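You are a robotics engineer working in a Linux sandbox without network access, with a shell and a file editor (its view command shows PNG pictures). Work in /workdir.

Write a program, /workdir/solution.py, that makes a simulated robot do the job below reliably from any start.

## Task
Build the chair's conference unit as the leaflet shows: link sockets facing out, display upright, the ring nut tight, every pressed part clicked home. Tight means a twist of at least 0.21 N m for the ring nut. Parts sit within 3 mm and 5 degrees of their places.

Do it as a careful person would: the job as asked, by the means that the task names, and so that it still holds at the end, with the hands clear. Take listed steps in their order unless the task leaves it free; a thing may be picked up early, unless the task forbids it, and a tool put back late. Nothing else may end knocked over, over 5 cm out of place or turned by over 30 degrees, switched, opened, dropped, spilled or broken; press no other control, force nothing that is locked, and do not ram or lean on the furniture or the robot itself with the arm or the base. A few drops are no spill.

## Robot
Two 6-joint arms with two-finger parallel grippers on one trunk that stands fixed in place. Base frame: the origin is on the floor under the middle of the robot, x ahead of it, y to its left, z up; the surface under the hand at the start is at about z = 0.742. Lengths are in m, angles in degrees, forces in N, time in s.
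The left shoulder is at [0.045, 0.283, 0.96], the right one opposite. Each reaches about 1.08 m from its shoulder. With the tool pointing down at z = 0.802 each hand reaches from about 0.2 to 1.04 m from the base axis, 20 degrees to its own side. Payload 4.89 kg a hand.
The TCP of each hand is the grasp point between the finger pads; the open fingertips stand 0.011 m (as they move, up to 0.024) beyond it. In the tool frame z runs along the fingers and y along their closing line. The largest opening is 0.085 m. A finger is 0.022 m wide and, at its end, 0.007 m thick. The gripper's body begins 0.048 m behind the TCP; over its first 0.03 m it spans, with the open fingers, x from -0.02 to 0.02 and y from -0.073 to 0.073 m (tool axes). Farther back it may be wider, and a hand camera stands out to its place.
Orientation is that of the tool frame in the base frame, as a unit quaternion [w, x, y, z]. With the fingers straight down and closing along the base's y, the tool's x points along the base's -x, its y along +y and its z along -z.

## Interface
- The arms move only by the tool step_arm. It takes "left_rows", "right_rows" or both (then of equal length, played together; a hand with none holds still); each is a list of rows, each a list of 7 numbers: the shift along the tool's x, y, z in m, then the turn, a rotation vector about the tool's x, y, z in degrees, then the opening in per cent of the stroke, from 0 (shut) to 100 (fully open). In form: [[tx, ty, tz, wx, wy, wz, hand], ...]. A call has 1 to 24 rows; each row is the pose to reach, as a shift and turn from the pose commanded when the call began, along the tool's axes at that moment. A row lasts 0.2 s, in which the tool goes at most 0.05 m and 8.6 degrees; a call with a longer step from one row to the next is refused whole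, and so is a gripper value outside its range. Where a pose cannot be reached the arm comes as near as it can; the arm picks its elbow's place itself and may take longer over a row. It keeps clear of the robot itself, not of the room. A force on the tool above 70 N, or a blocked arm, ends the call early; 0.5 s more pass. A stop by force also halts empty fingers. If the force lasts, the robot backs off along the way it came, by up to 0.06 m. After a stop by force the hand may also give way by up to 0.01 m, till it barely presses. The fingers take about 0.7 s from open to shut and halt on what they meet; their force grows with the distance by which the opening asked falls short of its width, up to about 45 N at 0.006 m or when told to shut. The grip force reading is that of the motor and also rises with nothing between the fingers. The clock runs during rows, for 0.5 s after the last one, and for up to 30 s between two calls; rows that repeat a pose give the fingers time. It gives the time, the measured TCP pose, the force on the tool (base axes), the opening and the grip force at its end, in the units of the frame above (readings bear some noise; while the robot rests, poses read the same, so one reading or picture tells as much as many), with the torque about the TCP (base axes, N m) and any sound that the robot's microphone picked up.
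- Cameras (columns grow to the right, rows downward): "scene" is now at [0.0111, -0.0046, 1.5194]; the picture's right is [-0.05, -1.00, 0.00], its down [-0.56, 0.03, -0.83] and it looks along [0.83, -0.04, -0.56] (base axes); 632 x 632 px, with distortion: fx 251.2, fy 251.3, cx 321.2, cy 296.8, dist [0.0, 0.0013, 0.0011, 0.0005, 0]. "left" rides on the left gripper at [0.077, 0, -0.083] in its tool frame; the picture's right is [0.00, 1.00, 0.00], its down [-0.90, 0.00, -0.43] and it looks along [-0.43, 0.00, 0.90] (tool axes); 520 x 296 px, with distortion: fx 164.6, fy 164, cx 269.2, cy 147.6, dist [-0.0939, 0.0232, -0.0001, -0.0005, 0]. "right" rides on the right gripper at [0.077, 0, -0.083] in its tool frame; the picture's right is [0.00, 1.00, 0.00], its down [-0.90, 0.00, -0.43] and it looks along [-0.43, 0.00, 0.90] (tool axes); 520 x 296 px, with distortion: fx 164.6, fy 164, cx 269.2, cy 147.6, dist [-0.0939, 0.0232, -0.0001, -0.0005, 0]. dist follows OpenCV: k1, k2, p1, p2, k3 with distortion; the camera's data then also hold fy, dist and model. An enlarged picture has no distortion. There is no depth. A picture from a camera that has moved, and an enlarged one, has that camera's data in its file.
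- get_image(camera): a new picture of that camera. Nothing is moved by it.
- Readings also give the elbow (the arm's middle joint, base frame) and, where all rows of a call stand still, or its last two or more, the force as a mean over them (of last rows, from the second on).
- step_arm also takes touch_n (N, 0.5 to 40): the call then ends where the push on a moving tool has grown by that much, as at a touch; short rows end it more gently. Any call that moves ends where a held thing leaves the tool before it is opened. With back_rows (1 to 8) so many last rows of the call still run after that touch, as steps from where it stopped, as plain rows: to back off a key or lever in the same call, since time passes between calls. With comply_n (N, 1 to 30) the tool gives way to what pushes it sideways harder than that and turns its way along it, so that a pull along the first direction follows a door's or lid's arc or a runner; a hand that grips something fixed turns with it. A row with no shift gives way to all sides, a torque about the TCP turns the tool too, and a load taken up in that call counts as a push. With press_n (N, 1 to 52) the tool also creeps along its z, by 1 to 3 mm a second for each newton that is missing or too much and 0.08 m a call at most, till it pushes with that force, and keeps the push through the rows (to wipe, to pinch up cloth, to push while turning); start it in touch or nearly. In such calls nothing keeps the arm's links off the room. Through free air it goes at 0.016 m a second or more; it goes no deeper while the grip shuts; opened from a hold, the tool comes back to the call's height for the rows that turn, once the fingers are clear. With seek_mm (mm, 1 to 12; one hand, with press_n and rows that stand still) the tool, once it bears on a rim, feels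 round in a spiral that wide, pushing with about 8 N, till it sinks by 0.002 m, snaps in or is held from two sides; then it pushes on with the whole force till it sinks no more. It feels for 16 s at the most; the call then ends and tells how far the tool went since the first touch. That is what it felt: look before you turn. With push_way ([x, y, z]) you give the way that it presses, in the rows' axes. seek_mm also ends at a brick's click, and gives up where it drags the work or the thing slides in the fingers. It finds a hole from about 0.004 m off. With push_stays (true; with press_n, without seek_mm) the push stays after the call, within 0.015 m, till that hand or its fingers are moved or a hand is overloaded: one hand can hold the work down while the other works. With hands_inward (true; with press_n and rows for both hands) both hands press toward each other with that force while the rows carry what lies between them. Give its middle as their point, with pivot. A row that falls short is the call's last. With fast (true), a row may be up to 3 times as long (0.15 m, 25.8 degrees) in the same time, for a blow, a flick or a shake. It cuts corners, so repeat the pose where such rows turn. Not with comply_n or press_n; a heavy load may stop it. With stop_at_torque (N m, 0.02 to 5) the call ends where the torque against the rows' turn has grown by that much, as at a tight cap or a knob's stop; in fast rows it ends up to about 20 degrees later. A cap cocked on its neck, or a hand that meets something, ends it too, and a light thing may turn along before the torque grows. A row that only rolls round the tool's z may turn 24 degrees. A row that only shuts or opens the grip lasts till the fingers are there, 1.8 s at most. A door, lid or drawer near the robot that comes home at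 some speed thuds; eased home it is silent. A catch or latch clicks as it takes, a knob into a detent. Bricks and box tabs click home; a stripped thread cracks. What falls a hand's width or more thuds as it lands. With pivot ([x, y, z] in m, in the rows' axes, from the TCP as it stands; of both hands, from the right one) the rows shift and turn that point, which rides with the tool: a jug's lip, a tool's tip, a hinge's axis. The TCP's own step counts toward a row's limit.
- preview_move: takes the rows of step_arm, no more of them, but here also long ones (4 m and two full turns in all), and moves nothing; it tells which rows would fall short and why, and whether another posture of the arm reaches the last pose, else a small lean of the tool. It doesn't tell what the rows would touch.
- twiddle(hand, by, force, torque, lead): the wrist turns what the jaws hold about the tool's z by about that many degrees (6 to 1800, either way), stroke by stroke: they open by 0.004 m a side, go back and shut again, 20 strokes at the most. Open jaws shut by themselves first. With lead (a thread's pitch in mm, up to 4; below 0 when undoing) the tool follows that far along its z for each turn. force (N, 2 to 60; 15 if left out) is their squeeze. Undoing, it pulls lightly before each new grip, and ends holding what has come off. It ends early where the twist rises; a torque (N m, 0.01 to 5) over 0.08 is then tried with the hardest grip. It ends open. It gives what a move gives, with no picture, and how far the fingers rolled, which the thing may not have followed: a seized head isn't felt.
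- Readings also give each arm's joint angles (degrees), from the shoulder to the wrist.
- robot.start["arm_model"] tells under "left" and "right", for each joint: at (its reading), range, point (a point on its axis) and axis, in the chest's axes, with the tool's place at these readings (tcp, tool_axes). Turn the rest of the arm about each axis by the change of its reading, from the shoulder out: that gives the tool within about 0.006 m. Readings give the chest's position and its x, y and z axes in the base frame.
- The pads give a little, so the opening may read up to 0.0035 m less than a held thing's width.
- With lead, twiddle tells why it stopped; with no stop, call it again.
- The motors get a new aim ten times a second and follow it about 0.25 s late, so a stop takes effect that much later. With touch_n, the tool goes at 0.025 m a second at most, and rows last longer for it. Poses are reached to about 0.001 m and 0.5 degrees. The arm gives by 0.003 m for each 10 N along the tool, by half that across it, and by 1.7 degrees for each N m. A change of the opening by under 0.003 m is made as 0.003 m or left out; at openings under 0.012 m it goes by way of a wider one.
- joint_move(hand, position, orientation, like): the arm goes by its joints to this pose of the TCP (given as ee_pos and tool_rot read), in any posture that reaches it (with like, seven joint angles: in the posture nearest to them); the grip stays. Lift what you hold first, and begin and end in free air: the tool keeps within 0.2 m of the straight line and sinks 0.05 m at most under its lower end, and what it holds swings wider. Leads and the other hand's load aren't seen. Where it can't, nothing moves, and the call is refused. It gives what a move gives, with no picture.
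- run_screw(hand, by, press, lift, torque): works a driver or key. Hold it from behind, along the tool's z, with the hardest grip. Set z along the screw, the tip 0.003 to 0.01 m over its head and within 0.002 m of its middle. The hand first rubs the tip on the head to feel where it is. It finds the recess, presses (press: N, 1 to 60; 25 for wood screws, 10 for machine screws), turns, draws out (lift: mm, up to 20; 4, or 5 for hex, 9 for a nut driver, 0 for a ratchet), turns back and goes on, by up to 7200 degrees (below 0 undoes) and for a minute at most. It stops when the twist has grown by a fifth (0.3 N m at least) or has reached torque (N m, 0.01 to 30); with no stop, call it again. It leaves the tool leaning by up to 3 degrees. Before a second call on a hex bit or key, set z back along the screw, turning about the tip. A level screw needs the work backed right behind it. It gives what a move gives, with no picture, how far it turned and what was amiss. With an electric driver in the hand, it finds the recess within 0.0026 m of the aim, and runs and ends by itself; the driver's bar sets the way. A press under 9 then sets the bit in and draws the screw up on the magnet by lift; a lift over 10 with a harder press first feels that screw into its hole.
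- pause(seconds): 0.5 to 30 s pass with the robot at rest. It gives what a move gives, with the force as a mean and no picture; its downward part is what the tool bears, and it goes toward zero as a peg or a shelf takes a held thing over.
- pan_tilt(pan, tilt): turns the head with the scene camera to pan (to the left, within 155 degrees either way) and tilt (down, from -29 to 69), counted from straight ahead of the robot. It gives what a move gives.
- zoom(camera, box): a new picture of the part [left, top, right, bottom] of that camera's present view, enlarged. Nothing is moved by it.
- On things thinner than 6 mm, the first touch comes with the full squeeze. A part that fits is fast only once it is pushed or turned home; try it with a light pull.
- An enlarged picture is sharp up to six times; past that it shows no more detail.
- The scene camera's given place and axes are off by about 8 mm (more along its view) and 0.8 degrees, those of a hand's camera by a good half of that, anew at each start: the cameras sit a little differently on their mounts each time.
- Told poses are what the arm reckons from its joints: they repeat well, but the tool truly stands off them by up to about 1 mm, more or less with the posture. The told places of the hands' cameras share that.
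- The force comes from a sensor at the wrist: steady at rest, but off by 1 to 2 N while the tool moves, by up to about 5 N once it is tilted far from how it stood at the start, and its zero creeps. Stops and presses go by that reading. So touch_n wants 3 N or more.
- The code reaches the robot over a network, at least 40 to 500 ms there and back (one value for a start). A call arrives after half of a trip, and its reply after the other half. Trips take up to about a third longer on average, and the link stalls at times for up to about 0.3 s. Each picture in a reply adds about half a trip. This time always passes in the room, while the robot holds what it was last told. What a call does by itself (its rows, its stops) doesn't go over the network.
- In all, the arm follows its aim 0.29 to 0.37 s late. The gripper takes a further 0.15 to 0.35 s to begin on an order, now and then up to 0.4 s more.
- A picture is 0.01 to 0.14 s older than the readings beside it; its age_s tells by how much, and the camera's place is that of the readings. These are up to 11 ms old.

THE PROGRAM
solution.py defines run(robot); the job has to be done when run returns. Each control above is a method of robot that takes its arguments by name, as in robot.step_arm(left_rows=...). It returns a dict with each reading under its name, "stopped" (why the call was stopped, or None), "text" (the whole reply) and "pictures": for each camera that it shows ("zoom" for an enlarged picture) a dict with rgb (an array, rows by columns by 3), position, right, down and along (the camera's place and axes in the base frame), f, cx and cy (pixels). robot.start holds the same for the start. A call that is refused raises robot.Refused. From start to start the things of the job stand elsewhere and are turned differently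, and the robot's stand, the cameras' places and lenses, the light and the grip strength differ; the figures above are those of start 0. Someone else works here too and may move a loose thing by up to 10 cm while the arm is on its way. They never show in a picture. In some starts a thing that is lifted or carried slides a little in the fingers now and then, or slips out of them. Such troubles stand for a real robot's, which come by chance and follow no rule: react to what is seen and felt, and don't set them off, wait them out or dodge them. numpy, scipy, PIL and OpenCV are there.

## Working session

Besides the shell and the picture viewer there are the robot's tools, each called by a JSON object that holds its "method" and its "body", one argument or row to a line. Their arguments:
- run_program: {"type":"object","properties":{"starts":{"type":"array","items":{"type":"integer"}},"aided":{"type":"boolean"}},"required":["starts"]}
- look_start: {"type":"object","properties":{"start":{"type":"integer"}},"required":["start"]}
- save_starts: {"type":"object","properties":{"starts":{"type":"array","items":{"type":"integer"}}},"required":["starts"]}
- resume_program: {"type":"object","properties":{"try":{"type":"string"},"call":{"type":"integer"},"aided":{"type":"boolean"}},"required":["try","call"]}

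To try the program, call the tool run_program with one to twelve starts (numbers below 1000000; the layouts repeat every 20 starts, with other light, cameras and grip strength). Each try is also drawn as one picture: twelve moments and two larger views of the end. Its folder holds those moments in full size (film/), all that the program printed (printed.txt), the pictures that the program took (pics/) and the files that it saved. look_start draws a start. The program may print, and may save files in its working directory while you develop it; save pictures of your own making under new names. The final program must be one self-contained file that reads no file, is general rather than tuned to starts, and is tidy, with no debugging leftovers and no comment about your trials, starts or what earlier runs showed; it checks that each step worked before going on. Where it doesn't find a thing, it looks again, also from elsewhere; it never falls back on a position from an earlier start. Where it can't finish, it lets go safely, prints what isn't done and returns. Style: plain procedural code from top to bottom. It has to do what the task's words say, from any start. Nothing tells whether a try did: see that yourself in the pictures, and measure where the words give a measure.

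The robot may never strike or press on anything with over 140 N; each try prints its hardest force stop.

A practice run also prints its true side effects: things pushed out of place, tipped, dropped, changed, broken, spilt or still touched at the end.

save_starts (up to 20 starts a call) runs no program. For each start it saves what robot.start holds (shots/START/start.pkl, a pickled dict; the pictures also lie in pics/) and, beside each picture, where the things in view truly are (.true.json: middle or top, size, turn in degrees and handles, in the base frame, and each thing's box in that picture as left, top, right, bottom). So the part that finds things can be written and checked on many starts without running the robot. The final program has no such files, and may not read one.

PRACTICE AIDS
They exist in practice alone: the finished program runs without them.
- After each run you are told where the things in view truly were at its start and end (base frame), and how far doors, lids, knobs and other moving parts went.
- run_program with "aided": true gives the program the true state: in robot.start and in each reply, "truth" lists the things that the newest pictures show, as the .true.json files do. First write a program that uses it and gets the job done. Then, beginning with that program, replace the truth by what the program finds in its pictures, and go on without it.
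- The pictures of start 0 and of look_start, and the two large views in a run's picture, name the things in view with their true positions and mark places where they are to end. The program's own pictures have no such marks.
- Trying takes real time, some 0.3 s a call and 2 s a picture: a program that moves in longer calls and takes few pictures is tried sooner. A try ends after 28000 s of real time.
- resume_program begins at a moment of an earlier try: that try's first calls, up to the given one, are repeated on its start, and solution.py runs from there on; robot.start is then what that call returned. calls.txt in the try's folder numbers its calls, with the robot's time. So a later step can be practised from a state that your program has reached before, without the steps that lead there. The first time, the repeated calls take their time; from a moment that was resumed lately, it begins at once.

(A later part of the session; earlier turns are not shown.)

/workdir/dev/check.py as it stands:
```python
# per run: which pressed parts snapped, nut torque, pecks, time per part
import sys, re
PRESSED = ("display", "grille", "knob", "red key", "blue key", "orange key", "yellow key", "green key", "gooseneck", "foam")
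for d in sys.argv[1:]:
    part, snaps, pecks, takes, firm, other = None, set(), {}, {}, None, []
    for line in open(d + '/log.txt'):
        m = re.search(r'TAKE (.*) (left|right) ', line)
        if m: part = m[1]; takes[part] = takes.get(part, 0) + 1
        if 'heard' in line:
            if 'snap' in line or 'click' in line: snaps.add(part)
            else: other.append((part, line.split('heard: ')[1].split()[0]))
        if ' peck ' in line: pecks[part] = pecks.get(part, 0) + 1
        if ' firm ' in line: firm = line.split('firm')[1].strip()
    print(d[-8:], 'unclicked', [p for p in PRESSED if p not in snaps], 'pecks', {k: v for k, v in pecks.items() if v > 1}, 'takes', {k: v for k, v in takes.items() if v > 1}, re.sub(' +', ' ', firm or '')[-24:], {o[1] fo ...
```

{"method": "run_program", "body": {
  "starts": [300,302,303,305,307,309,310,316,318,324]
}}

```text
start 300: the program ran to its end; ended at 1058 s after 524 calls; force stops 0; side effects: none; picture: runs/033_start300/film.png
truly, at the start (base frame, m): unit shell middle [0.84, 0.028, 0.768], turned -115.0 degrees; steel ballast middle [0.975, -0.168, 0.753], turned -73.0 degrees; main board middle [0.691, 0.267, 0.751], turned -108.0 degrees; link socket block middle [0.887, -0.222, 0.752], turned -95.0 degrees; link socket block middle [0.85, -0.329, 0.752], turned -107.0 degrees; loudspeaker driver middle [1.014, -0.321, 0.757], turned -77.0 degrees; top cover middle [0.93, 0.293, 0.753], turned -97.0 degrees; display module middle [0.807, 0.339, 0.749], turned -60.0 degrees; ring nut middle [0.908, -0.165, 0.747], turned -98.0 degrees; speaker grille middle [0.812, -0.223, 0.749], turned -92.0 degrees; green vote key middle [0.666, -0.139, 0.748], turned -123.0 degrees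; yellow vote key middle [0.707, -0.211, 0.748], turned -105.0 degrees; orange vote key middle [0.853, -0.159, 0.748], turned -126.0 degrees; blue priority key middle [0.759, -0.286, 0.748], turned -59.0 degrees; red talk key middle [0.677, -0.347, 0.748], turned -142.0 degrees; volume knob middle [0.81, -0.16, 0.75], turned -130.0 degrees
truly, at the end (base frame, m): unit shell middle [0.84, 0.028, 0.768], turned -115.0 degrees; main board middle [0.823, -0.008, 0.764], turned -116.0 degrees; link socket block middle [0.888, -0.03, 0.758], turned -115.0 degrees; link socket block middle [0.904, 0.004, 0.758], turned -115.0 degrees; loudspeaker driver middle [0.894, 0.066, 0.763], turned -58.0 degrees; top cover middle [0.855, 0.021, 0.782], turned -115.0 degrees; display module middle [0.842, -0.017, 0.774], turned -116.0 degrees; ring nut middle [0.863, -0.065, 0.789], turned -102.0 degrees; speaker grille middle [0.895, 0.067, 0.787], turned -72.0 degrees; green vote key middle [0.852, 0.111, 0.79], turned -103.0 degrees; yellow vote key middle [0.84, 0.086, 0.791], turned -71.0 degrees; orange vote key middle [0.829, 0.06, 0.79], turned -122.0 degrees; blue priority key middle [0.812, 0.026, 0.79], turned -115.0 degrees; red talk key middle [0.791, -0.019, 0.79], turned -115.0 degrees; volume knob middle [0.9, 0.009, 0.792], turned -125.0 degrees; short gooseneck middle [0.863, -0.065, 0.914], turned -160.0 degrees
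The conference unit is built.
t=1058 calls=524 cpu=23

start 302: the program ran to its end; ended at 900 s after 575 calls; force stops 0; side effects: none; picture: runs/033_start302/film.png
truly, at the start (base frame, m): unit shell middle [0.833, 0.138, 0.768], turned -101.0 degrees; steel ballast middle [0.925, -0.029, 0.753], turned -57.0 degrees; main board middle [0.698, 0.334, 0.751], turned -91.0 degrees; link socket block middle [0.828, -0.107, 0.752], turned -109.0 degrees; link socket block middle [0.9, -0.2, 0.752], turned -98.0 degrees; loudspeaker driver middle [1.01, -0.265, 0.757], turned -128.0 degrees; top cover middle [0.883, 0.419, 0.753], turned -85.0 degrees; display module middle [0.693, 0.472, 0.749], turned -115.0 degrees; ring nut middle [0.831, -0.01, 0.747], turned -86.0 degrees; speaker grille middle [0.714, -0.104, 0.749], turned -108.0 degrees; green vote key middle [0.724, -0.019, 0.748], turned -125.0 degrees; yellow vote key middle [0.648, -0.125, 0.748], turned -93.0 degrees; orange vote key middle [0.789, -0.039, 0.748], turned -111.0 degrees; blue priority key middle [0.798, -0.223, 0.748], turned -99.0 degrees; red talk key middle [0.696, -0.178, 0.748], turned -78.0 degrees; volume knob middle [0.887, -0.095, 0.75], turned -86.0 degrees
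truly, at the end (base frame, m): unit shell middle [0.833, 0.139, 0.768], turned -101.0 degrees; steel ballast middle [0.821, 0.193, 0.759], turned -101.0 degrees; main board middle [0.825, 0.1, 0.764], turned -101.0 degrees; link socket block middle [0.893, 0.094, 0.758], turned -100.0 degrees; link socket block middle [0.9, 0.132, 0.758], turned -102.0 degrees; loudspeaker driver middle [0.875, 0.19, 0.763], turned -93.0 degrees; top cover middle [0.849, 0.136, 0.782], turned -101.0 degrees; display module middle [0.846, 0.096, 0.774], turned -101.0 degrees; ring nut middle [0.878, 0.055, 0.789], turned -28.0 degrees; speaker grille middle [0.875, 0.19, 0.787], turned -89.0 degrees; green vote key middle [0.823, 0.222, 0.79], turned -41.0 degrees; yellow vote key middle [0.818, 0.195, 0.791], turned -14.0 degrees; orange vote key middle [0.813, 0.167, 0.791], turned -57.0 degrees; blue priority key middle [0.806, 0.13, 0.79], turned -101.0 degrees; red talk key middle [0.796, 0.081, 0.791], turned -101.0 degrees; volume knob middle [0.895, 0.135, 0.792], turned -67.0 degrees
SLIP orange key [785.5  81.2 848.9]
Trouble: the left arm was stopped: stopped in row 4 (left hand): the held thing left the tool; the commanded 
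The conference unit is built.
t=900 calls=575 cpu=32

start 303: the program ran to its end; ended at 855 s after 546 calls; force stops 0; side effects: none; picture: runs/033_start303/film.png
truly, at the start (base frame, m): unit shell middle [0.85, 0.062, 0.768], turned -99.0 degrees; steel ballast middle [0.982, -0.169, 0.753], turned -55.0 degrees; main board middle [0.775, 0.244, 0.751], turned -100.0 degrees; link socket block middle [0.941, -0.247, 0.752], turned -110.0 degrees; link socket block middle [0.963, -0.326, 0.752], turned -127.0 degrees; loudspeaker driver middle [1.036, -0.268, 0.757], turned -80.0 degrees; top cover middle [1.02, 0.292, 0.753], turned -83.0 degrees; display module middle [0.756, 0.361, 0.749], turned -85.0 degrees; ring nut middle [0.871, -0.149, 0.747], turned -66.0 degrees; speaker grille middle [0.869, -0.223, 0.749], turned -101.0 degrees; green vote key middle [0.7, -0.179, 0.748], turned -72.0 degrees; yellow vote key middle [0.812, -0.182, 0.748], turned -104.0 degrees; orange vote key middle [0.9, -0.075, 0.748], turned -73.0 degrees; blue priority key middle [0.733, -0.221, 0.748], turned -79.0 degrees; red talk key middle [0.638, -0.314, 0.748], turned -65.0 degrees; volume knob middle [0.877, -0.313, 0.75], turned -87.0 degrees
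truly, at the end (base frame, m): unit shell middle [0.85, 0.062, 0.768], turned -99.0 degrees; steel ballast middle [0.837, 0.115, 0.759], turned -100.0 degrees; main board middle [0.844, 0.022, 0.764], turned -99.0 degrees; link socket block middle [0.918, 0.057, 0.758], turned -100.0 degrees; link socket block middle [0.912, 0.019, 0.758], turned -100.0 degrees; loudspeaker driver middle [0.892, 0.113, 0.763], turned -45.0 degrees; top cover middle [0.867, 0.059, 0.782], turned -99.0 degrees; display module middle [0.864, 0.019, 0.774], turned -99.0 degrees; ring nut middle [0.898, -0.021, 0.789], turned -69.0 degrees; speaker grille middle [0.892, 0.114, 0.787], turned -65.0 degrees; green vote key middle [0.839, 0.145, 0.791], turned -111.0 degrees; yellow vote key middle [0.834, 0.117, 0.79], turned -68.0 degrees; orange vote key middle [0.83, 0.09, 0.791], turned -112.0 degrees; blue priority key middle [0.824, 0.052, 0.791], turned -99.0 degrees; red talk key middle [0.816, 0.003, 0.791], turned -99.0 degrees; volume knob middle [0.913, 0.06, 0.792], turned -51.0 degrees
SLIP None [ 746.1 -378.   780.2]
The conference unit is built.
t=855 calls=546 cpu=23

start 305: the program ran to its end; ended at 1213 s after 647 calls; force stops 0; side effects: none; picture: runs/033_start305/film.png
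truly, at the start (base frame, m): unit shell middle [0.806, 0.095, 0.768], turned -92.0 degrees; steel ballast middle [0.922, -0.006, 0.753], turned -77.0 degrees; main board middle [0.736, 0.32, 0.751], turned -89.0 degrees; link socket block middle [0.992, -0.024, 0.752], turned -41.0 degrees; link socket block middle [0.899, -0.075, 0.752], turned -124.0 degrees; loudspeaker driver middle [0.923, -0.272, 0.757], turned -93.0 degrees; top cover middle [0.905, 0.348, 0.753], turned -99.0 degrees; display module middle [0.669, 0.468, 0.749], turned -115.0 degrees; ring nut middle [0.814, -0.057, 0.747], turned -79.0 degrees; speaker grille middle [0.844, -0.152, 0.749], turned -94.0 degrees; green vote key middle [0.688, -0.055, 0.748], turned -72.0 degrees; yellow vote key middle [0.695, -0.1, 0.748], turned -82.0 degrees; orange vote key middle [0.767, -0.066, 0.748], turned -71.0 degrees; blue priority key middle [0.713, -0.194, 0.748], turned -121.0 degrees; red talk key middle [0.702, -0.25, 0.748], turned -101.0 degrees; volume knob middle [0.911, -0.147, 0.75], turned -81.0 degrees
truly, at the end (base frame, m): unit shell middle [0.806, 0.094, 0.768], turned -93.0 degrees; main board middle [0.803, 0.054, 0.764], turned -92.0 degrees; link socket block middle [0.874, 0.097, 0.758], turned -94.0 degrees; loudspeaker driver middle [0.841, 0.151, 0.763], turned -65.0 degrees; top cover middle [0.822, 0.093, 0.782], turned -92.0 degrees; display module middle [0.824, 0.054, 0.774], turned -92.0 degrees; ring nut middle [0.863, 0.018, 0.789], turned -43.0 degrees; speaker grille middle [0.84, 0.151, 0.787], turned -65.0 degrees; green vote key middle [0.784, 0.175, 0.791], turned -30.0 degrees; yellow vote key middle [0.783, 0.147, 0.791], turned -37.0 degrees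; orange vote key middle [0.782, 0.119, 0.79], turned -47.0 degrees; blue priority key middle [0.78, 0.081, 0.791], turned -92.0 degrees; red talk key middle [0.778, 0.031, 0.791], turned -92.0 degrees; volume knob middle [0.868, 0.099, 0.792], turned -68.0 degrees; short gooseneck middle [0.863, 0.018, 0.914], turned -167.0 degrees; foam windshield middle [0.863, 0.018, 1.037], turned -32.0 degrees
Trouble: the board has slid in the fingers
Trouble: the board has slid in the fingers
SLIP None [ 823.7 -296.7  779.5]
The conference unit is built.
t=1212 calls=647 cpu=45

start 307: the program ran to its end; ended at 2782 s after 1436 calls; force stops 0; side effects: none; picture: runs/033_start307/film.png
truly, at the start (base frame, m): unit shell middle [0.825, 0.383, 0.768], turned -82.0 degrees; steel ballast middle [0.931, 0.219, 0.753], turned -44.0 degrees; main board middle [0.627, 0.536, 0.751], turned -49.0 degrees; link socket block middle [0.988, 0.169, 0.752], turned -68.0 degrees; link socket block middle [0.897, 0.112, 0.752], turned -110.0 degrees; loudspeaker driver middle [0.957, -0.007, 0.757], turned -78.0 degrees; top cover middle [0.776, 0.63, 0.753], turned -73.0 degrees; display module middle [0.529, 0.654, 0.749], turned -99.0 degrees; ring nut middle [0.858, 0.205, 0.747], turned -63.0 degrees; speaker grille middle [0.827, 0.131, 0.749], turned -74.0 degrees; green vote key middle [0.8, 0.198, 0.748], turned -46.0 degrees; yellow vote key middle [0.739, 0.099, 0.748], turned -65.0 degrees; orange vote key middle [0.727, 0.18, 0.748], turned -88.0 degrees; blue priority key middle [0.803, -0.007, 0.748], turned -79.0 degrees; red talk key middle [0.763, -0.016, 0.748], turned -74.0 degrees; volume knob middle [0.833, 0.038, 0.75], turned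 -54.0 degrees
truly, at the end (base frame, m): unit shell middle [0.801, 0.377, 0.768], turned -82.0 degrees; steel ballast middle [0.772, 0.424, 0.759], turned -82.0 degrees; main board middle [0.806, 0.338, 0.764], turned -82.0 degrees; link socket block middle [0.872, 0.354, 0.758], turned -83.0 degrees; loudspeaker driver middle [0.826, 0.439, 0.763], turned -24.0 degrees; top cover middle [0.817, 0.38, 0.782], turned -83.0 degrees; display module middle [0.827, 0.341, 0.774], turned -82.0 degrees; ring nut middle [0.87, 0.312, 0.789], turned -60.0 degrees; speaker grille middle [0.826, 0.44, 0.787], turned -49.0 degrees; green vote key middle [0.767, 0.455, 0.791], turned 18.0 degrees; yellow vote key middle [0.77, 0.426, 0.791], turned 16.0 degrees; orange vote key middle [0.774, 0.399, 0.791], turned -65.0 degrees; blue priority key middle [0.779, 0.361, 0.79], turned -82.0 degrees; red talk key middle [0.785, 0.311, 0.79], turned -82.0 degrees; volume knob middle [0.862, 0.394, 0.792], turned -25.0 degrees; short gooseneck middle [0.87, 0.312, 0.914], turned -172.0 degrees
Trouble: the views of the shell do not agree
Trouble: the board is not rightly in the fingers
Trouble: the cover is not rightly in the fingers
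SLIP grille [826.5 437.  818.1]
Trouble: the left arm was stopped: stopped in row 2 (left hand): the held thing left the tool; the commanded 
Trouble: the knob does not go into its seat
Trouble: the green key has slid in the fingers
The conference unit is built.
t=2782 calls=1436 cpu=406

start 309: the program ran to its end; ended at 1084 s after 610 calls; force stops 0; side effects: none; picture: runs/033_start309/film.png
truly, at the start (base frame, m): unit shell middle [0.889, 0.032, 0.768], turned -112.0 degrees; steel ballast middle [0.954, -0.141, 0.753], turned -69.0 degrees; main board middle [0.804, 0.235, 0.751], turned -109.0 degrees; link socket block middle [0.938, -0.244, 0.752], turned -87.0 degrees; link socket block middle [0.947, -0.321, 0.752], turned -88.0 degrees; loudspeaker driver middle [1.005, -0.255, 0.757], turned -122.0 degrees; top cover middle [0.973, 0.324, 0.753], turned -106.0 degrees; display module middle [0.796, 0.391, 0.749], turned -118.0 degrees; ring nut middle [0.825, -0.13, 0.747], turned -76.0 degrees; speaker grille middle [0.822, -0.228, 0.749], turned -92.0 degrees; green vote key middle [0.89, -0.165, 0.748], turned -124.0 degrees; yellow vote key middle [0.658, -0.201, 0.748], turned -90.0 degrees; orange vote key middle [0.77, -0.123, 0.748], turned -127.0 degrees; blue priority key middle [0.627, -0.26, 0.748], turned -88.0 degrees; red talk key middle [0.722, -0.361, 0.748], turned -121.0 degrees; volume knob middle [0.702, -0.219, 0.75], turned -128.0 degrees
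truly, at the end (base frame, m): unit shell middle [0.888, 0.032, 0.768], turned -112.0 degrees; main board middle [0.873, -0.005, 0.764], turned -111.0 degrees; link socket block middle [0.939, -0.023, 0.758], turned -112.0 degrees; top cover middle [0.904, 0.026, 0.782], turned -112.0 degrees; display module middle [0.892, -0.012, 0.774], turned -111.0 degrees; ring nut middle [0.917, -0.059, 0.789], turned -87.0 degrees; speaker grille middle [0.94, 0.074, 0.787], turned -74.0 degrees; yellow vote key middle [0.885, 0.09, 0.791], turned -22.0 degrees; orange vote key middle [0.874, 0.064, 0.79], turned -119.0 degrees; blue priority key middle [0.86, 0.028, 0.791], turned -112.0 degrees; red talk key middle [0.842, -0.018, 0.79], turned -112.0 degrees; volume knob middle [0.949, 0.016, 0.792], turned -104.0 degrees; short gooseneck middle [0.917, -0.059, 0.914], turned 158.0 degrees; foam windshield middle [0.917, -0.059, 1.037], turned -49.0 degrees
SLIP board [821.6 229.2 850.8]
Trouble: the left arm was stopped: stopped in row 3 (left hand): the held thing left the tool; the commanded 
SLIP cover [928.1 195.  850.1]
Trouble: the left arm was stopped: stopped in row 4 (left hand): the held thing left the tool; the commanded 
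The conference unit is built.
t=1084 calls=610 cpu=44

start 310: the program ran to its end; ended at 1130 s after 675 calls; force stops 0; side effects: none; picture: runs/033_start310/film.png
truly, at the start (base frame, m): unit shell middle [0.845, -0.029, 0.768], turned -106.0 degrees; steel ballast middle [0.954, -0.119, 0.753], turned -104.0 degrees; main board middle [0.828, 0.191, 0.751], turned -114.0 degrees; link socket block middle [0.866, -0.304, 0.752], turned -96.0 degrees; link socket block middle [0.962, -0.295, 0.752], turned -103.0 degrees; loudspeaker driver middle [0.943, -0.478, 0.757], turned -126.0 degrees; top cover middle [1.014, 0.186, 0.753], turned -106.0 degrees; display module middle [0.92, 0.311, 0.749], turned -109.0 degrees; ring nut middle [0.871, -0.203, 0.747], turned -139.0 degrees; speaker grille middle [0.806, -0.305, 0.749], turned -98.0 degrees; green vote key middle [0.729, -0.214, 0.748], turned -106.0 degrees; yellow vote key middle [0.825, -0.248, 0.748], turned -105.0 degrees; orange vote key middle [0.864, -0.25, 0.748], turned -68.0 degrees; blue priority key middle [0.646, -0.333, 0.748], turned -77.0 degrees; red talk key middle [0.672, -0.273, 0.748], turned -95.0 degrees; volume knob middle [0.791, -0.367, 0.75], turned -139.0 degrees
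truly, at the end (base frame, m): unit shell middle [0.844, -0.029, 0.768], turned -106.0 degrees; main board middle [0.833, -0.068, 0.764], turned -106.0 degrees; link socket block middle [0.911, -0.042, 0.758], turned -107.0 degrees; link socket block middle [0.9, -0.079, 0.758], turned -106.0 degrees; loudspeaker driver middle [0.891, 0.018, 0.763], turned -75.0 degrees; top cover middle [0.86, -0.033, 0.782], turned -106.0 degrees; display module middle [0.854, -0.074, 0.774], turned -106.0 degrees; ring nut middle [0.882, -0.117, 0.789], turned -132.0 degrees; speaker grille middle [0.891, 0.018, 0.787], turned -70.0 degrees; green vote key middle [0.843, 0.055, 0.79], turned -62.0 degrees; yellow vote key middle [0.835, 0.028, 0.79], turned -62.0 degrees; orange vote key middle [0.827, 0.001, 0.79], turned -39.0 degrees; blue priority key middle [0.817, -0.035, 0.791], turned -107.0 degrees; red talk key middle [0.803, -0.083, 0.79], turned -106.0 degrees; volume knob middle [0.906, -0.038, 0.792], turned -125.0 degrees; short gooseneck middle [0.882, -0.117, 0.914], turned -166.0 degrees
Trouble: the driver has slid in the fingers
SLIP driver [ 942.8 -477.8  848.8]
Trouble: the right arm was stopped: stopped in row 16 (right hand): the held thing left the tool; the command
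SLIP ballast [884.9 -50.6 850.8]
Trouble: the right arm was stopped: stopped in row 3 (right hand): the held thing left the tool; the commande
SLIP display [865.3 164.2 849.1]
Trouble: the left arm was stopped: stopped in row 4 (left hand): the held thing left the tool; the commanded 
SLIP display [897.2 252.8 848. ]
Trouble: the left arm was stopped: stopped in row 5 (left hand): the held thing left the tool; the commanded 
The conference unit is built.
t=1130 calls=675 cpu=76

start 316: the program ran to its end; ended at 1082 s after 581 calls; force stops 0; side effects: none; picture: runs/033_start316/film.png
truly, at the start (base frame, m): unit shell middle [0.877, -0.016, 0.768], turned -134.0 degrees; steel ballast middle [0.937, -0.233, 0.753], turned -97.0 degrees; main board middle [0.81, 0.207, 0.751], turned -104.0 degrees; link socket block middle [1.014, -0.256, 0.752], turned -110.0 degrees; link socket block middle [0.881, -0.284, 0.752], turned -116.0 degrees; loudspeaker driver middle [0.957, -0.4, 0.757], turned -119.0 degrees; top cover middle [0.988, 0.236, 0.753], turned -96.0 degrees; display module middle [0.804, 0.339, 0.749], turned -88.0 degrees; ring nut middle [0.839, -0.201, 0.747], turned -106.0 degrees; speaker grille middle [0.813, -0.276, 0.749], turned -126.0 degrees; green vote key middle [0.757, -0.228, 0.748], turned -128.0 degrees; yellow vote key middle [0.799, -0.333, 0.748], turned -100.0 degrees; orange vote key middle [0.759, -0.164, 0.748], turned -111.0 degrees; blue priority key middle [0.699, -0.248, 0.748], turned -126.0 degrees; red talk key middle [0.744, -0.426, 0.748], turned -112.0 degrees; volume knob middle [0.763, -0.37, 0.75], turned -106.0 degrees
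truly, at the end (base frame, m): unit shell middle [0.877, -0.016, 0.768], turned -134.0 degrees; main board middle [0.849, -0.045, 0.764], turned -133.0 degrees; link socket block middle [0.904, -0.086, 0.758], turned -134.0 degrees; loudspeaker driver middle [0.94, 0.003, 0.763], turned -88.0 degrees; top cover middle [0.889, -0.028, 0.782], turned -133.0 degrees; display module middle [0.864, -0.059, 0.774], turned -134.0 degrees; ring nut middle [0.87, -0.112, 0.789], turned -97.0 degrees; speaker grille middle [0.94, 0.003, 0.787], turned -92.0 degrees; green vote key middle [0.914, 0.058, 0.791], turned -96.0 degrees; yellow vote key middle [0.895, 0.038, 0.79], turned -68.0 degrees; orange vote key middle [0.875, 0.018, 0.79], turned -109.0 degrees; blue priority key middle [0.849, -0.01, 0.791], turned -134.0 degrees; red talk key middle [0.815, -0.046, 0.79], turned -133.0 degrees; volume knob middle [0.928, -0.054, 0.792], turned -90.0 degrees; short gooseneck middle [0.87, -0.112, 0.914], turned -163.0 degrees; foam windshield middle [0.87, -0.112, 1.037], turned -105.0 degrees
SLIP None [ 899.4 -461.8  779.5]
SLIP None [ 899.4 -461.8  779.6]
The conference unit is built.
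t=1082 calls=581 cpu=31

start 318: the program ran to its end; ended at 985 s after 557 calls; force stops 0; side effects: none; picture: runs/033_start318/film.png
truly, at the start (base frame, m): unit shell middle [0.855, 0.229, 0.768], turned -80.0 degrees; steel ballast middle [0.931, 0.064, 0.753], turned -68.0 degrees; main board middle [0.648, 0.422, 0.751], turned -78.0 degrees; link socket block middle [0.975, -0.001, 0.752], turned -31.0 degrees; link socket block middle [0.918, -0.032, 0.752], turned -81.0 degrees; loudspeaker driver middle [0.936, -0.12, 0.757], turned -76.0 degrees; top cover middle [0.834, 0.484, 0.753], turned -93.0 degrees; display module middle [0.667, 0.558, 0.749], turned -91.0 degrees; ring nut middle [0.836, 0.082, 0.747], turned -87.0 degrees; speaker grille middle [0.849, -0.005, 0.749], turned -103.0 degrees; green vote key middle [0.672, 0.076, 0.748], turned -51.0 degrees; yellow vote key middle [0.677, -0.022, 0.748], turned -100.0 degrees; orange vote key middle [0.711, 0.084, 0.748], turned -58.0 degrees; blue priority key middle [0.667, -0.064, 0.748], turned -53.0 degrees; red talk key middle [0.736, -0.196, 0.748], turned -56.0 degrees; volume knob middle [0.835, -0.105, 0.75], turned -61.0 degrees
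truly, at the end (base frame, m): unit shell middle [0.854, 0.229, 0.768], turned -80.0 degrees; main board middle [0.861, 0.189, 0.764], turned -80.0 degrees; loudspeaker driver middle [0.876, 0.291, 0.763], turned -19.0 degrees; top cover middle [0.87, 0.232, 0.782], turned -80.0 degrees; display module middle [0.882, 0.193, 0.774], turned -80.0 degrees; ring nut middle [0.927, 0.167, 0.789], turned -142.0 degrees; speaker grille middle [0.876, 0.292, 0.787], turned -77.0 degrees; green vote key middle [0.816, 0.303, 0.79], turned -85.0 degrees; yellow vote key middle [0.821, 0.275, 0.79], turned -120.0 degrees; orange vote key middle [0.826, 0.248, 0.79], turned -47.0 degrees; blue priority key middle [0.833, 0.21, 0.791], turned -80.0 degrees; red talk key middle [0.842, 0.161, 0.79], turned -79.0 degrees; volume knob middle [0.914, 0.248, 0.792], turned -35.0 degrees; short gooseneck middle [0.927, 0.167, 0.914], turned 175.0 degrees; foam windshield middle [0.927, 0.167, 1.037], turned -25.0 degrees
SLIP None [ 836.4 -170.   781.1]
The conference unit is built.
t=985 calls=557 cpu=32

start 324: the program ran to its end; ended at 885 s after 570 calls; force stops 0; side effects: none; picture: runs/033_start324/film.png
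truly, at the start (base frame, m): unit shell middle [0.856, 0.142, 0.768], turned -83.0 degrees; steel ballast middle [0.907, -0.055, 0.753], turned -91.0 degrees; main board middle [0.751, 0.338, 0.751], turned -109.0 degrees; link socket block middle [0.922, -0.113, 0.752], turned -82.0 degrees; link socket block middle [0.928, -0.171, 0.752], turned -116.0 degrees; loudspeaker driver middle [0.959, -0.25, 0.757], turned -106.0 degrees; top cover middle [0.964, 0.407, 0.753], turned -90.0 degrees; display module middle [0.842, 0.501, 0.749], turned -113.0 degrees; ring nut middle [0.816, -0.023, 0.747], turned -83.0 degrees; speaker grille middle [0.84, -0.111, 0.749], turned -93.0 degrees; green vote key middle [0.701, -0.093, 0.748], turned -115.0 degrees; yellow vote key middle [0.771, -0.138, 0.748], turned -115.0 degrees; orange vote key middle [0.753, 0.006, 0.748], turned -99.0 degrees; blue priority key middle [0.819, -0.171, 0.748], turned -66.0 degrees; red talk key middle [0.702, -0.147, 0.748], turned -74.0 degrees; volume knob middle [0.903, -0.246, 0.75], turned -69.0 degrees
truly, at the end (base frame, m): unit shell middle [0.856, 0.142, 0.768], turned -83.0 degrees; main board middle [0.861, 0.102, 0.764], turned -83.0 degrees; top cover middle [0.872, 0.144, 0.782], turned -83.0 degrees; display module middle [0.882, 0.105, 0.774], turned -83.0 degrees; ring nut middle [0.925, 0.076, 0.789], turned -98.0 degrees; speaker grille middle [0.88, 0.203, 0.787], turned -71.0 degrees; green vote key middle [0.821, 0.218, 0.791], turned -138.0 degrees; yellow vote key middle [0.825, 0.19, 0.79], turned -138.0 degrees; orange vote key middle [0.828, 0.162, 0.79], turned -92.0 degrees; blue priority key middle [0.833, 0.124, 0.791], turned -83.0 degrees;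 red talk key middle [0.839, 0.075, 0.79], turned -83.0 degrees; volume knob middle [0.917, 0.157, 0.792], turned -31.0 degrees; short gooseneck middle [0.925, 0.076, 0.914], turned 172.0 degrees; foam windshield middle [0.925, 0.076, 1.037], turned -48.0 degrees
Trouble: the board is not rightly in the fingers
The conference unit is built.
t=885 calls=570 cpu=37
```

```bash
cd /workdir && python3 dev/check.py runs/033_* | cut -c1-220; grep -h FELT runs/033_*/log.txt | awk '{printf "%s/%s ", $6, $7}'; echo; for s in 307 324; do echo == $s; grep -B4 -A6 "TROUBLE the board is not rightly" runs/033_start$s/log.txt | grep -E "seen|shut|grip|ROUND|TAKE" | cut -c1-130; done; echo == 307; awk '/TAKE cover/,/TAKE red key/' runs/033_start307/log.txt | grep -E "TAKE|TROUBLE|ROUND|INSPECT|SLIP|peck|SEATED|heard|NUT|firm|gripped|in hand|shut" | cut -c1-140 | head -90
```

```text
start300 unclicked [] pecks {} takes {} 8 0.32 0.45] after -0.00 set()
start302 unclicked [] pecks {} takes {'orange key': 2} 16 0.29 0.37] after 0.01 set()
start303 unclicked [] pecks {} takes {} 2 0.28 0.36] after -0.02 set()
start305 unclicked [] pecks {} takes {'board': 3} . 0.29 0.36] after -0.01 set()
start307 unclicked [] pecks {'driver': 3, 'grille': 4, 'knob': 24, 'green key': 8} takes {'ballast': 2, 'socket 1': 2, 'socket 2': 2, 'board': 2, 'display': 2, 'cover': 2, 'grille': 2, 'nut': 2, 'knob': 3, 'red key': 2, 
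start309 unclicked [] pecks {} takes {'board': 2, 'cover': 2} 15 0.22 0.36] after 0.07 set()
start310 unclicked [] pecks {} takes {'driver': 3, 'ballast': 2, 'display': 3} 0. 0.29 0.36] after 0.01 {'thud'}
start316 unclicked [] pecks {} takes {'ballast': 2} .23 0.3 0.41] after 0.01 set()
start318 unclicked [] pecks {} takes {'socket 2': 2} 9 0.27 0.34] after -0.01 set()
start324 unclicked [] pecks {} takes {'board': 2} 2 0.33 0.38] after -0.01 set()
0.28/741.97 -0.79/742.57 -0.95/740.47 -0.49/742.23 -1.03/741.37 -0.29/741.71 -0.65/741.47 -0.36/741.17 -0.92/741.27 -1.13/741.37 0.84/742.21 -0.76/742.81 -1.46/741.21 -0.99/742.47 0.32/741.91 -0.74/741.37 -0.57/742.27 -2.78/740.69 -0.74/741.87 -1.55/741.45 
== 307
 324  573.6 TAKE board left 1 5 5 1.40
 328  584.9 shut 0.00 29.20 [ 0.18  0.53 -0.19  0.14  0.04 -0.05]
 328  584.9 grip 0.00 29.20
 348  614.6 ROUND board [623.93 536.55 754.83] 100.00
== 324
 168  240.1 TAKE board left 1 5 5 2.32
 172  251.2 seen [ 0.71 -0.81 -0.   -0.    0.   -0.07] 0.93 T-
 175  257.3 shut 0.00 33.50 [-0.42  0.48  0.16  0.08 -0.01 -0.05]
 175  257.3 grip 0.00 33.50
 194  285.4 ROUND board [813.22 353.58 750.1 ] 100.00
== 307
 425  759.0 TAKE cover left 4 20 20 9.58
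 429  771.3 shut 0.00 28.90 [-0.73  0.95 -2.14  0.01 -0.03 -0.25]
 429  771.3 TROUBLE the cover is not rightly in the fingers
 448  801.0 ROUND cover [774.17 632.79 758.93] 199.30
 448  801.0 INSPECT cover [774.17 632.79 758.93] [775.98 631.29 754.61] 0.21 0.93 []
 448  801.0 TAKE cover left 0 0 0 1.19
 453  816.9 shut 37.20 36.30 [-0.32 -0.1   0.2   0.03 -0.07  0.13]
 454  816.9 gripped [ 0.48 -0.42  0.52  0.1   0.1   1.18] 0.91 slide 0.61 0.10 T-
 457  822.2 in hand [-0.34 -0.17  0.15 -0.02 -0.05  0.1 ] 0.91 slide 0.31 0.02 T-
 465  832.6 peck 0 -3.71 
 470  837.7 SEATED cover [ 0.6   0.27 -1.38 -0.05  0.08  0.12] 0.90 T-
 472  840.5 TAKE grille left 0 0 0 0.01
 476  879.3 shut 53.20 37.80 [ 0.38  0.15 -0.15  0.08 -0.24  0.06]
 505  928.0 ROUND grille [705.   -75.   748.53] 54.70
 505  928.0 INSPECT grille [705.   -75.   748.53] [704.32 -74.98 753.64] 0.10 0.59 []
 505  928.0 TAKE grille left 1 5 5 2.13
 512  951.2 shut 52.80 38.80 [-0.3  -0.21 -0.64  0.13 -0.05  0.02]
 513  951.2 gripped [-0.34 -2.59 -1.31  0.05 -0.1   0.  ] 0.45 slide 2.83 0.05 T-
 516  957.6 in hand [ 0.24  0.5  -0.29  0.6  -0.04  0.  ] 0.52 slide 0.27 0.60 T-
 523  966.7 peck 0 6.86 
 526  970.6 peck 0.8+0.0j 6.96 
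 530  975.7 peck -0.8+0.0j 6.36 
 533  979.6 peck 0.4+0.7j 7.16 
 537  985.7 ! heard: snap stopped in row 2 (left hand): the held thing left the tool; the commanded pose is now the measured one
 537  985.7 SLIP [826.5 437.  818.1] stopped in row 2 (left hand): the held thing left the tool; the commanded pose is now the measured one 
 537  985.7 TROUBLE the left arm was stopped: stopped in row 2 (left hand): the held thing left the tool; the commanded pose is now the meas
 558 1020.6 ROUND grille [825.8  162.04 749.61] 54.70
 558 1020.6 INSPECT grille [825.8  162.04 749.61] [826.9  165.94 768.48] 90.00 0.15 []
 564 1054.0 ROUND grille [826.3  437.45 784.64] 54.70
 564 1054.0 INSPECT grille [826.3  437.45 784.64] [826.   437.95 786.46] 0.20 0.98 []
 566 1077.0 TAKE nut left 0 0 0 0.02
 570 1101.4 shut 29.30 39.00 [0.56 0.06 0.55 0.11 0.23 0.34]
 597 1142.3 ROUND nut [810.    90.   746.38] 29.40
 597 1142.3 INSPECT nut [810.    90.   746.38] [810.75  89.94 746.8 ] 0.12 0.87 []
 597 1142.3 TAKE nut left 1 5 5 0.13
 603 1155.8 shut 28.90 39.00 [ 0.22 -0.32 -0.38  0.15 -0.03  0.14]
 604 1155.8 gripped [ 0.16 -1.69  0.36 -0.37 -0.05  0.  ] 0.81 slide 0.98 0.37 T-
 607 1160.6 in hand [-0.18 -0.13  0.41 -0.22  0.13  0.  ] 0.74 slide 0.26 0.22 T-
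 615 1171.4 peck 0 3.45 
 620 1176.3 SEATED nut [ 0.05 -0.14  4.32  1.01 -0.72 -0.  ] 0.73 T-
 620 1176.3 NUT left 60 -60 0.00
 682 1324.8 firm [0.   0.08 0.2  0.28 0.38] after 0.01
 685 1327.1 SEATED nut [ 0.25 -0.52  0.55 -0.43 -0.65 -0.  ] 0.87 T-
 687 1331.1 TAKE knob left 0 0 0 0.00
 691 1371.1 shut 19.60 39.40 [-0.29  0.17  0.11  0.13  0.1   0.06]
 719 1418.2 ROUND knob [690.   -75.   748.88] 20.60
 719 1418.2 INSPECT knob [690.   -75.   748.88] [688.09 -73.98 753.73] 0.08 0.55 []
 719 1418.2 TAKE knob left 1 5 5 2.13
 726 1438.9 shut 19.60 39.00 [-0.35 -0.49 -0.65 -0.15  0.17 -0.03]
 727 1438.9 gripped [-1.29 -0.9  -0.18 -0.05 -0.43 -0.  ] 0.57 slide 1.56 0.05 T-
 730 1445.2 in hand [ 0.17  0.32  0.15 -0.15 -0.43 -0.  ] 0.49 slide 0.37 0.15 T-
 735 1451.9 peck 0 12.96 
 738 1455.8 peck 0.8+0.0j 12.76 
 741 1459.7 peck -0.8+0.0j 12.86 
 744 1463.7 peck 0.4+0.7j 12.76 
 747 1467.6 peck -0.4-0.7j 12.76 
 751 1472.7 peck -0.4+0.7j 11.86 
 754 1476.6 peck 0.4-0.7j 12.66 
 757 1479.9 in hand [ 0.02 -0.18 -0.01 -0.13 -0.46 -0.  ] 0.57 slide 0.13 0.13 T-
 761 1485.1 peck 0 12.66 
 765 1490.2 peck 1.6+0.0j 12.76 
 769 1495.3 peck -1.6+0.0j 11.66 
 772 1499.2 peck 0.8+1.4j 12.86 
 775 1503.1 peck -0.8-1.4j 12.66 
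 778 1507.0 peck -0.8+1.4j 13.06 
 781 1510.9 peck 0.8-1.4j 12.86 
 781 1510.9 TROUBLE the knob does not go into its seat
 823 1573.7 ROUND knob [692.   -73.82 753.68] 20.60
 823 1573.7 INSPECT knob [692.   -73.82 753.68] [688.97 -76.04 753.78] 0.09 0.51 []
 823 1573.7 TAKE knob left 2 10 10 2.50
 830 1594.1 shut 19.60 38.50 [-0.25  0.36  0.81 -0.01 -0.04 -0.11]
 831 1594.1 gripped [-0.81 -0.99  0.11  0.17  0.33  0.  ] 0.56 slide 0.97 0.17 T-
 834 1600.4 in hand [ 0.18 -0.21 -0.12  0.23  0.26  0.  ] 0.52 slide 0.33 0.23 T-
 839 1607.1 peck 0 12.46 
 843 1612.2 peck 0.8+0.0j 12.46 
 847 1617.3 peck -0.8+0.0j 11.26 
 850 1621.2 peck 0.4+0.7j 12.56 
 854 1626.3 peck -0.4-0.7j 11.66 
 857 1630.2 peck -0.4+0.7j 11.06 
 860 1634.1 peck 0.4-0.7j 11.86 
 863 1637.5 in hand [ 0.21 -0.35  0.68 -0.21  0.19  0.  ] 0.65 slide 0.37 0.21 T-
 869 1645.4 peck 0 11.55 
 872 1649.3 peck 1.6+0.0j 12.15 
 877 1655.5 peck -1.6+0.0j 6.05 
 879 1657.9 ! heard: snap None
 884 1665.4 TAKE red key left 0 0 0 0.38
```

```bash
cd /workdir && ls src && wc -l src/* && grep -E "SEEN|CAL|FELT" runs/033_start307/log.txt | head -60
```

```text
a_head.py
b_shapes.py
c_model.py
d_arm.py
e_eye.py
f_find.py
g_look.py
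h_plan.py
h_seek.py
i_hand.py
j_main.py
   80 src/a_head.py
  124 src/b_shapes.py
  134 src/c_model.py
  198 src/d_arm.py
  190 src/e_eye.py
  151 src/f_find.py
  207 src/g_look.py
  189 src/h_plan.py
  204 src/h_seek.py
  306 src/i_hand.py
   88 src/j_main.py
 1871 total
  26   43.9 SEEN left [ 0.77 -4.77  2.88 -0.19  0.54  0.19] [841.47 385.58 742.2 ] -81.73
  33   55.6 FELT left 0 -0.92 741.27
  34   57.1 CAL left [ 0.79 -5.43  3.6  -0.26  0.53  0.19] [841.5  385.57 741.27] -81.72
  88  148.4 SEEN left [ 1.16 -4.48  2.6  -0.13  0.41  0.24] [816.98 377.95 742.5 ] -82.08
  95  160.0 FELT left 0 -1.13 741.37
  96  161.6 CAL left [ 1.19 -5.3   3.48 -0.22  0.4   0.24] [817.02 377.94 741.38] -82.07
 122  208.4 SEEN right [ 1.57  5.95 -2.21 -0.38 -0.1   0.23] [815.8  380.02 746.18] -81.88
 122  208.4 CAL right [ 1.57  5.95 -2.21 -0.38 -0.1   0.23] [815.8  380.02 746.18] -81.88
```

```bash
cd /workdir && cat src/g_look.py
```

```text
# ---------------------------------------------------------------- looking at the work

def unit_solids(but=None):
    """The shell with the parts that are built in."""
    return SHAPES["shell"] + [solid for name in state["built"] if name != but for solid in moved(SHAPES[kind(name)], *SEATS[name])]


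def scenery(but):
    """The solids and the pose of the unit and of each loose thing but one."""
    return [(unit_solids() if name == "shell" else SHAPES[kind(name)], pose) for name, pose in state["where"].items() if name != but]


def hide_known(view, but):
    for solids, pose in scenery(but):
        for solid in solids:
            hide(view, carry(pose, hull_points([solid])))


def overview():
    """With both arms parked, a wide and sharp picture of the table, joined from eight enlargements."""
    for hand in HANDS:
        park(hand)
    lens = state["lens"]["scene"]
    scale = min(lens["f"], lens["cx"] / 0.912, (lens["rgb"].shape[1] - lens["cx"]) / 0.912)
    half = 0.235 * scale
    tiles = [enlarged("scene", [u - half, v - half, u + half, v + half]) for v in lens["cy"] + scale * np.array([0, 0.25])
             for u in lens["cx"] + scale * np.array([-0.675, -0.225, 0.225, 0.675])]
    first, last = tiles[0], tiles[-1]
    size = [first["cx"], first["cy"]] + np.subtract(last["rgb"].shape[1::-1], [last["cx"], last["cy"]]) * first["f"] / last["f"]
    joined = np.zeros((int(size[1]), int(size[0]), 3), np.uint8)
    for tile in reversed(tiles):
        k = first["f"] / tile["f"]
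        placing = np.array([[k, 0, first["cx"] - k * tile["cx"]], [0, k, first["cy"] - k * tile["cy"]]])
        cv2.warpAffine(tile["rgb"], placing, joined.shape[1::-1], joined, cv2.INTER_CUBIC, cv2.BORDER_TRANSPARENT)
    return view_of("scene", dict(first, rgb=joined))


def viewpoint(hand, target, heading, pitch, distance):
    """A tool pose from which the camera sees the target clear of the fingers; it leans farther where the reach needs that."""
    for lean in np.arange(pitch, 46, 3):
        pose = pointing(heading, lean)
        pose[:3, 3] = target - carry(pose @ CAMERA, [0, -0.2 * distance, distance])
        if posture(hand, pose)[0] < ARM_SPAN + 15:
            break
    return drawn_in(hand, pose)


def sighting(view, pose):
    """The shell's edge points and where a picture shows them."""
    points, _ = visible_edges(SHAPES["shell"], pose, view)
    return view, points, project(view, carry(pose, points))


def solve_mount(camera, sightings, slack):
    """Finds how a camera sits on its mount, and the shell's pose, from sightings that must agree; gives the misfit in pixels."""
    shell = state["where"]["shell"]

    def misfit(x):
        state["mount"][camera] = twist(x[:6] * slack[:6])
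        state["where"]["shell"] = shell @ shift(*(x[6:9] * slack[6:9])) @ turn(z=x[9] * slack[9])
        return np.concatenate([(project(view, carry(state["where"]["shell"], points)) - pixels).ravel() * 3 / np.sqrt(len(points))
                               for view, points, pixels in sightings] + [x])

    return np.sqrt((misfit(least_squares(misfit, np.zeros(10)).x)[:-10] ** 2).sum() / 9 / len(sightings))


def trace_unit(view, slack):
    """Seeks the unit all round its last known pose."""
    solids = unit_solids()
    pose = sweep(solids, state["where"]["shell"], [view], (130, 130, 0), 3.5, np.arange(-45, 46, 3))
    pose, share = fit(solids, pose, [view], slack, (6, 4, 3, 2, 2))
    log("trace", view["camera"], between(state["where"]["shell"], pose), share); overlay(view, [(solids, pose)], "trace")  #dbg
    if share < 0.45:
        raise Trouble("the unit was not found")
    return pose


def find_shell():
    """The shell's rough pose, as the head sees it, or else a hand from high over the mat."""
    view = overview()
    shell = find(view, "shell", busy_spots(view))
    for hand in HANDS:
        if shell is None:
            place = np.r_[state["shoulder"][hand][:2] * [1, 0.6] + [800, 0], state["table"]]
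            use(hand)
            travel(hand, viewpoint(hand, place, 0, 0, 400))
            view = snap(hand, place[None], 400)
            shell = find(view, "shell", busy_spots(view))
    if shell is None:
        raise Trouble("the shell was not found")
    return shell


def feel_floor(hand):
    """How much higher than seen the shut fingertips feel the shell's floor; nothing where they cannot reach it."""
    spot = carry(state["where"]["shell"], [28, -17, 6])
    goals = [shift(*spot) @ shift(z=11 * np.sin(np.radians(pitch))) @ pointing(azimuth_to(hand, spot), pitch)
             @ shift(z=-tip_length(0)) for pitch in range(0, 26, 5)]
    goal = next((goal for goal in goals if strain(hand, shift(z=40) @ goal) < 2.5), None)
    if goal is None:
        return 0.0
    state["opening"][hand], state["clicked"] = 0, False
    travel(hand, shift(z=40) @ goal)
    move(hand, shift(z=6) @ goal, pace=5, settle=2, touch_n=10)
    higher = push(hand, shift(z=-3) @ goal, 4) - 3
    log("FELT", hand, round(180 - lean_of(goal)), higher, spot[2] - 6 + higher)  #dbg
    rise(hand)
    if not -5.2 < higher < 3.2:
        raise Trouble("the shell is not where it was seen")
    return higher


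def calibrate(hand):
    """Looks at the shell from five sides and touches it, to find its pose, the table's height and the hand camera's true place."""
    use(hand)
    state["opening"][hand] = STROKE
    solids, shell = SHAPES["shell"], state["where"]["shell"]
    ahead, sightings = azimuth_to(hand, shell[:3, 3]), []
    travel(hand, viewpoint(hand, shell[:3, 3], ahead, 0, 280))
    shell = state["where"]["shell"] = trace_unit(snap(hand, carry(shell, hull_points(solids)), 80), [10, 10, 10, 0, 0, 3])
    for heading, pitch, distance in ((0, 0, 280), (80, 0, 180), (0, 28, 180), (-80, 0, 180), (0, -12, 190)):
        travel(hand, viewpoint(hand, shell[:3, 3], ahead + heading, pitch, distance))
        view = snap(hand, carry(shell, hull_points(solids)), 12)
        pose = sweep(solids, shell, [view], (24, 24, 12), 3, (-2, 0, 2))
        pose, share = fit(solids, pose, [view], [8, 8, 8, 2, 2, 3], (4, 3, 2, 2, 2))
        log("cal", between(shell, pose), share, len(sighting(view, pose)[1])); overlay(view, [(solids, pose)], "cal")  #dbg
        if share > 0.6:
            sightings.append(sighting(view, pose))
    if len(sightings) < 4 or solve_mount(hand, sightings, [6, 6, 10, 0.6, 0.6, 0.6, 50, 50, 30, 20]) > 1.2:
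        raise Trouble("the views of the shell do not agree")
    log("SEEN", hand, between(np.eye(4), state["mount"][hand]), state["where"]["shell"][:3, 3], yaw_of(state["where"]["shell"]))  #dbg
    state["where"]["shell"] = shift(z=feel_floor(hand)) @ state["where"]["shell"]
    solve_mount(hand, sightings, [6, 6, 10, 0.6, 0.6, 0.6, 50, 50, 0.02, 20])
    log("CAL", hand, between(np.eye(4), state["mount"][hand]), state["where"]["shell"][:3, 3], yaw_of(state["where"]["shell"]))  #dbg
    state["table"] = state["heights"][hand] = state["heights"]["scene"] = state["where"]["shell"][2, 3]
    return state["where"]["shell"]


def get_bearings():
    """Finds the shell, calibrates the three cameras on it, and finds the other things."""
    state["mount"] = {camera: np.eye(4) for camera in (*HANDS, "scene")}
    state["where"] = {"shell": find_shell()}
    before = calibrate("left")
    view = overview()
    from_head = sighting(view, trace_unit(view, [20, 20, 20, 0, 0, 3]))
    if np.abs(between(before, calibrate("right"))).max() > 5:
        raise Trouble("the shell has been moved")
    solve_mount("scene", [from_head], [6, 6, 10, 0.6, 0.6, 0.6, 0.1, 0.1, 0.1, 0.02])
    note_things(view)


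def note_things(view):
    """Notes where a picture shows the leaflet and the parts that are not built in yet."""
    state["where"] = {"shell": state["where"]["shell"]}
    hide_known(view, None)
    view["new"] = unlike_mat(view) & changed(view, state.setdefault("first sight", view["smooth"]))
    state["where"].update(find_all(view, ["leaflet"] + [name for name in reversed(SEATS) if name not in state["built"]]))
    state["overview"] = dict(view, edges={})
    log_things(view)  #dbg


def look_again():
    """Finds the unit and the loose things anew, since any of them may have been moved. A fallen part may hide the unit."""
    view = overview()
    state["table"] = state["where"]["shell"][2, 3] = state["heights"]["scene"]
    with suppress(Trouble):
        state["where"]["shell"] = trace_unit(view, [4, 4, 0, 0, 0, 3])
    note_things(view)


def measure_unit(hand, screens=()):
    """Measures the unit's pose from where the hand is."""
    solids, before = unit_solids(), state["where"]["shell"]
    view = snap(hand, carry(before, hull_points(SHAPES["shell"])), 0)
    view["screens"] += screens
    shell, share = fit(solids, before, [view], [2, 2, 1, 0.1, 0.1, 1])
    if share < 0.5:
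        other = fit(solids, sweep(solids, before, [view], (16, 16, 0), 1.5, np.arange(-9, 10, 1.5)), [view], [2, 2, 1, 0.1, 0.1, 1])
        shell, share = other if other[1] > share + 0.1 else (shell, share)
    log("unit", between(before, shell), share); overlay(view, [(solids, shell)], "unit")  #dbg
    if share < 0.33:
        raise Trouble("the unit is not where it was seen")
    state["where"]["shell"] = shell


def seat_of(name):
    return state["where"]["shell"] @ shift(*SEATS[name])


def near_seat(name, pose):
    """Whether a part stands straight in its seat at that pose, but for what pressing or screwing has yet to do."""
    highest = DEPTHS[name][1] + 3 if name in PRESSED else 8.5 if name == "nut" and name not in state["built"] else 2.8
    limits = [2.5, 2.5, highest, 4, 4, 8 if name in ANY_WAY else 4]
    return any((np.abs(between(seat, pose)) < limits).all() for seat in alike(name, seat_of(name)))


def sits_right(hand, name):
    """Whether the hand sees a part in its seat."""
    solids, seat = SHAPES[name][:2] if name == "gooseneck" else SHAPES[kind(name)], seat_of(name)
    view = snap(hand, carry(seat, hull_points(solids)), 10)
    view["screens"].append((unit_solids(name), state["where"]["shell"]))
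    pose = sweep(solids, seat @ shift(z=3), [view], (0.5, 0.5, 5), 0.5)
    pose, share = fit(solids, pose, [view], [0.5, 0.5, 3, 2, 2, 0 if name in ANY_WAY else 2])
    log("SEATED", name, between(seat, pose), share, true_seat(name)); overlay(view, [(solids, pose)], "seated" + name)  #dbg
    return share > 0.35 and near_seat(name, pose)
```

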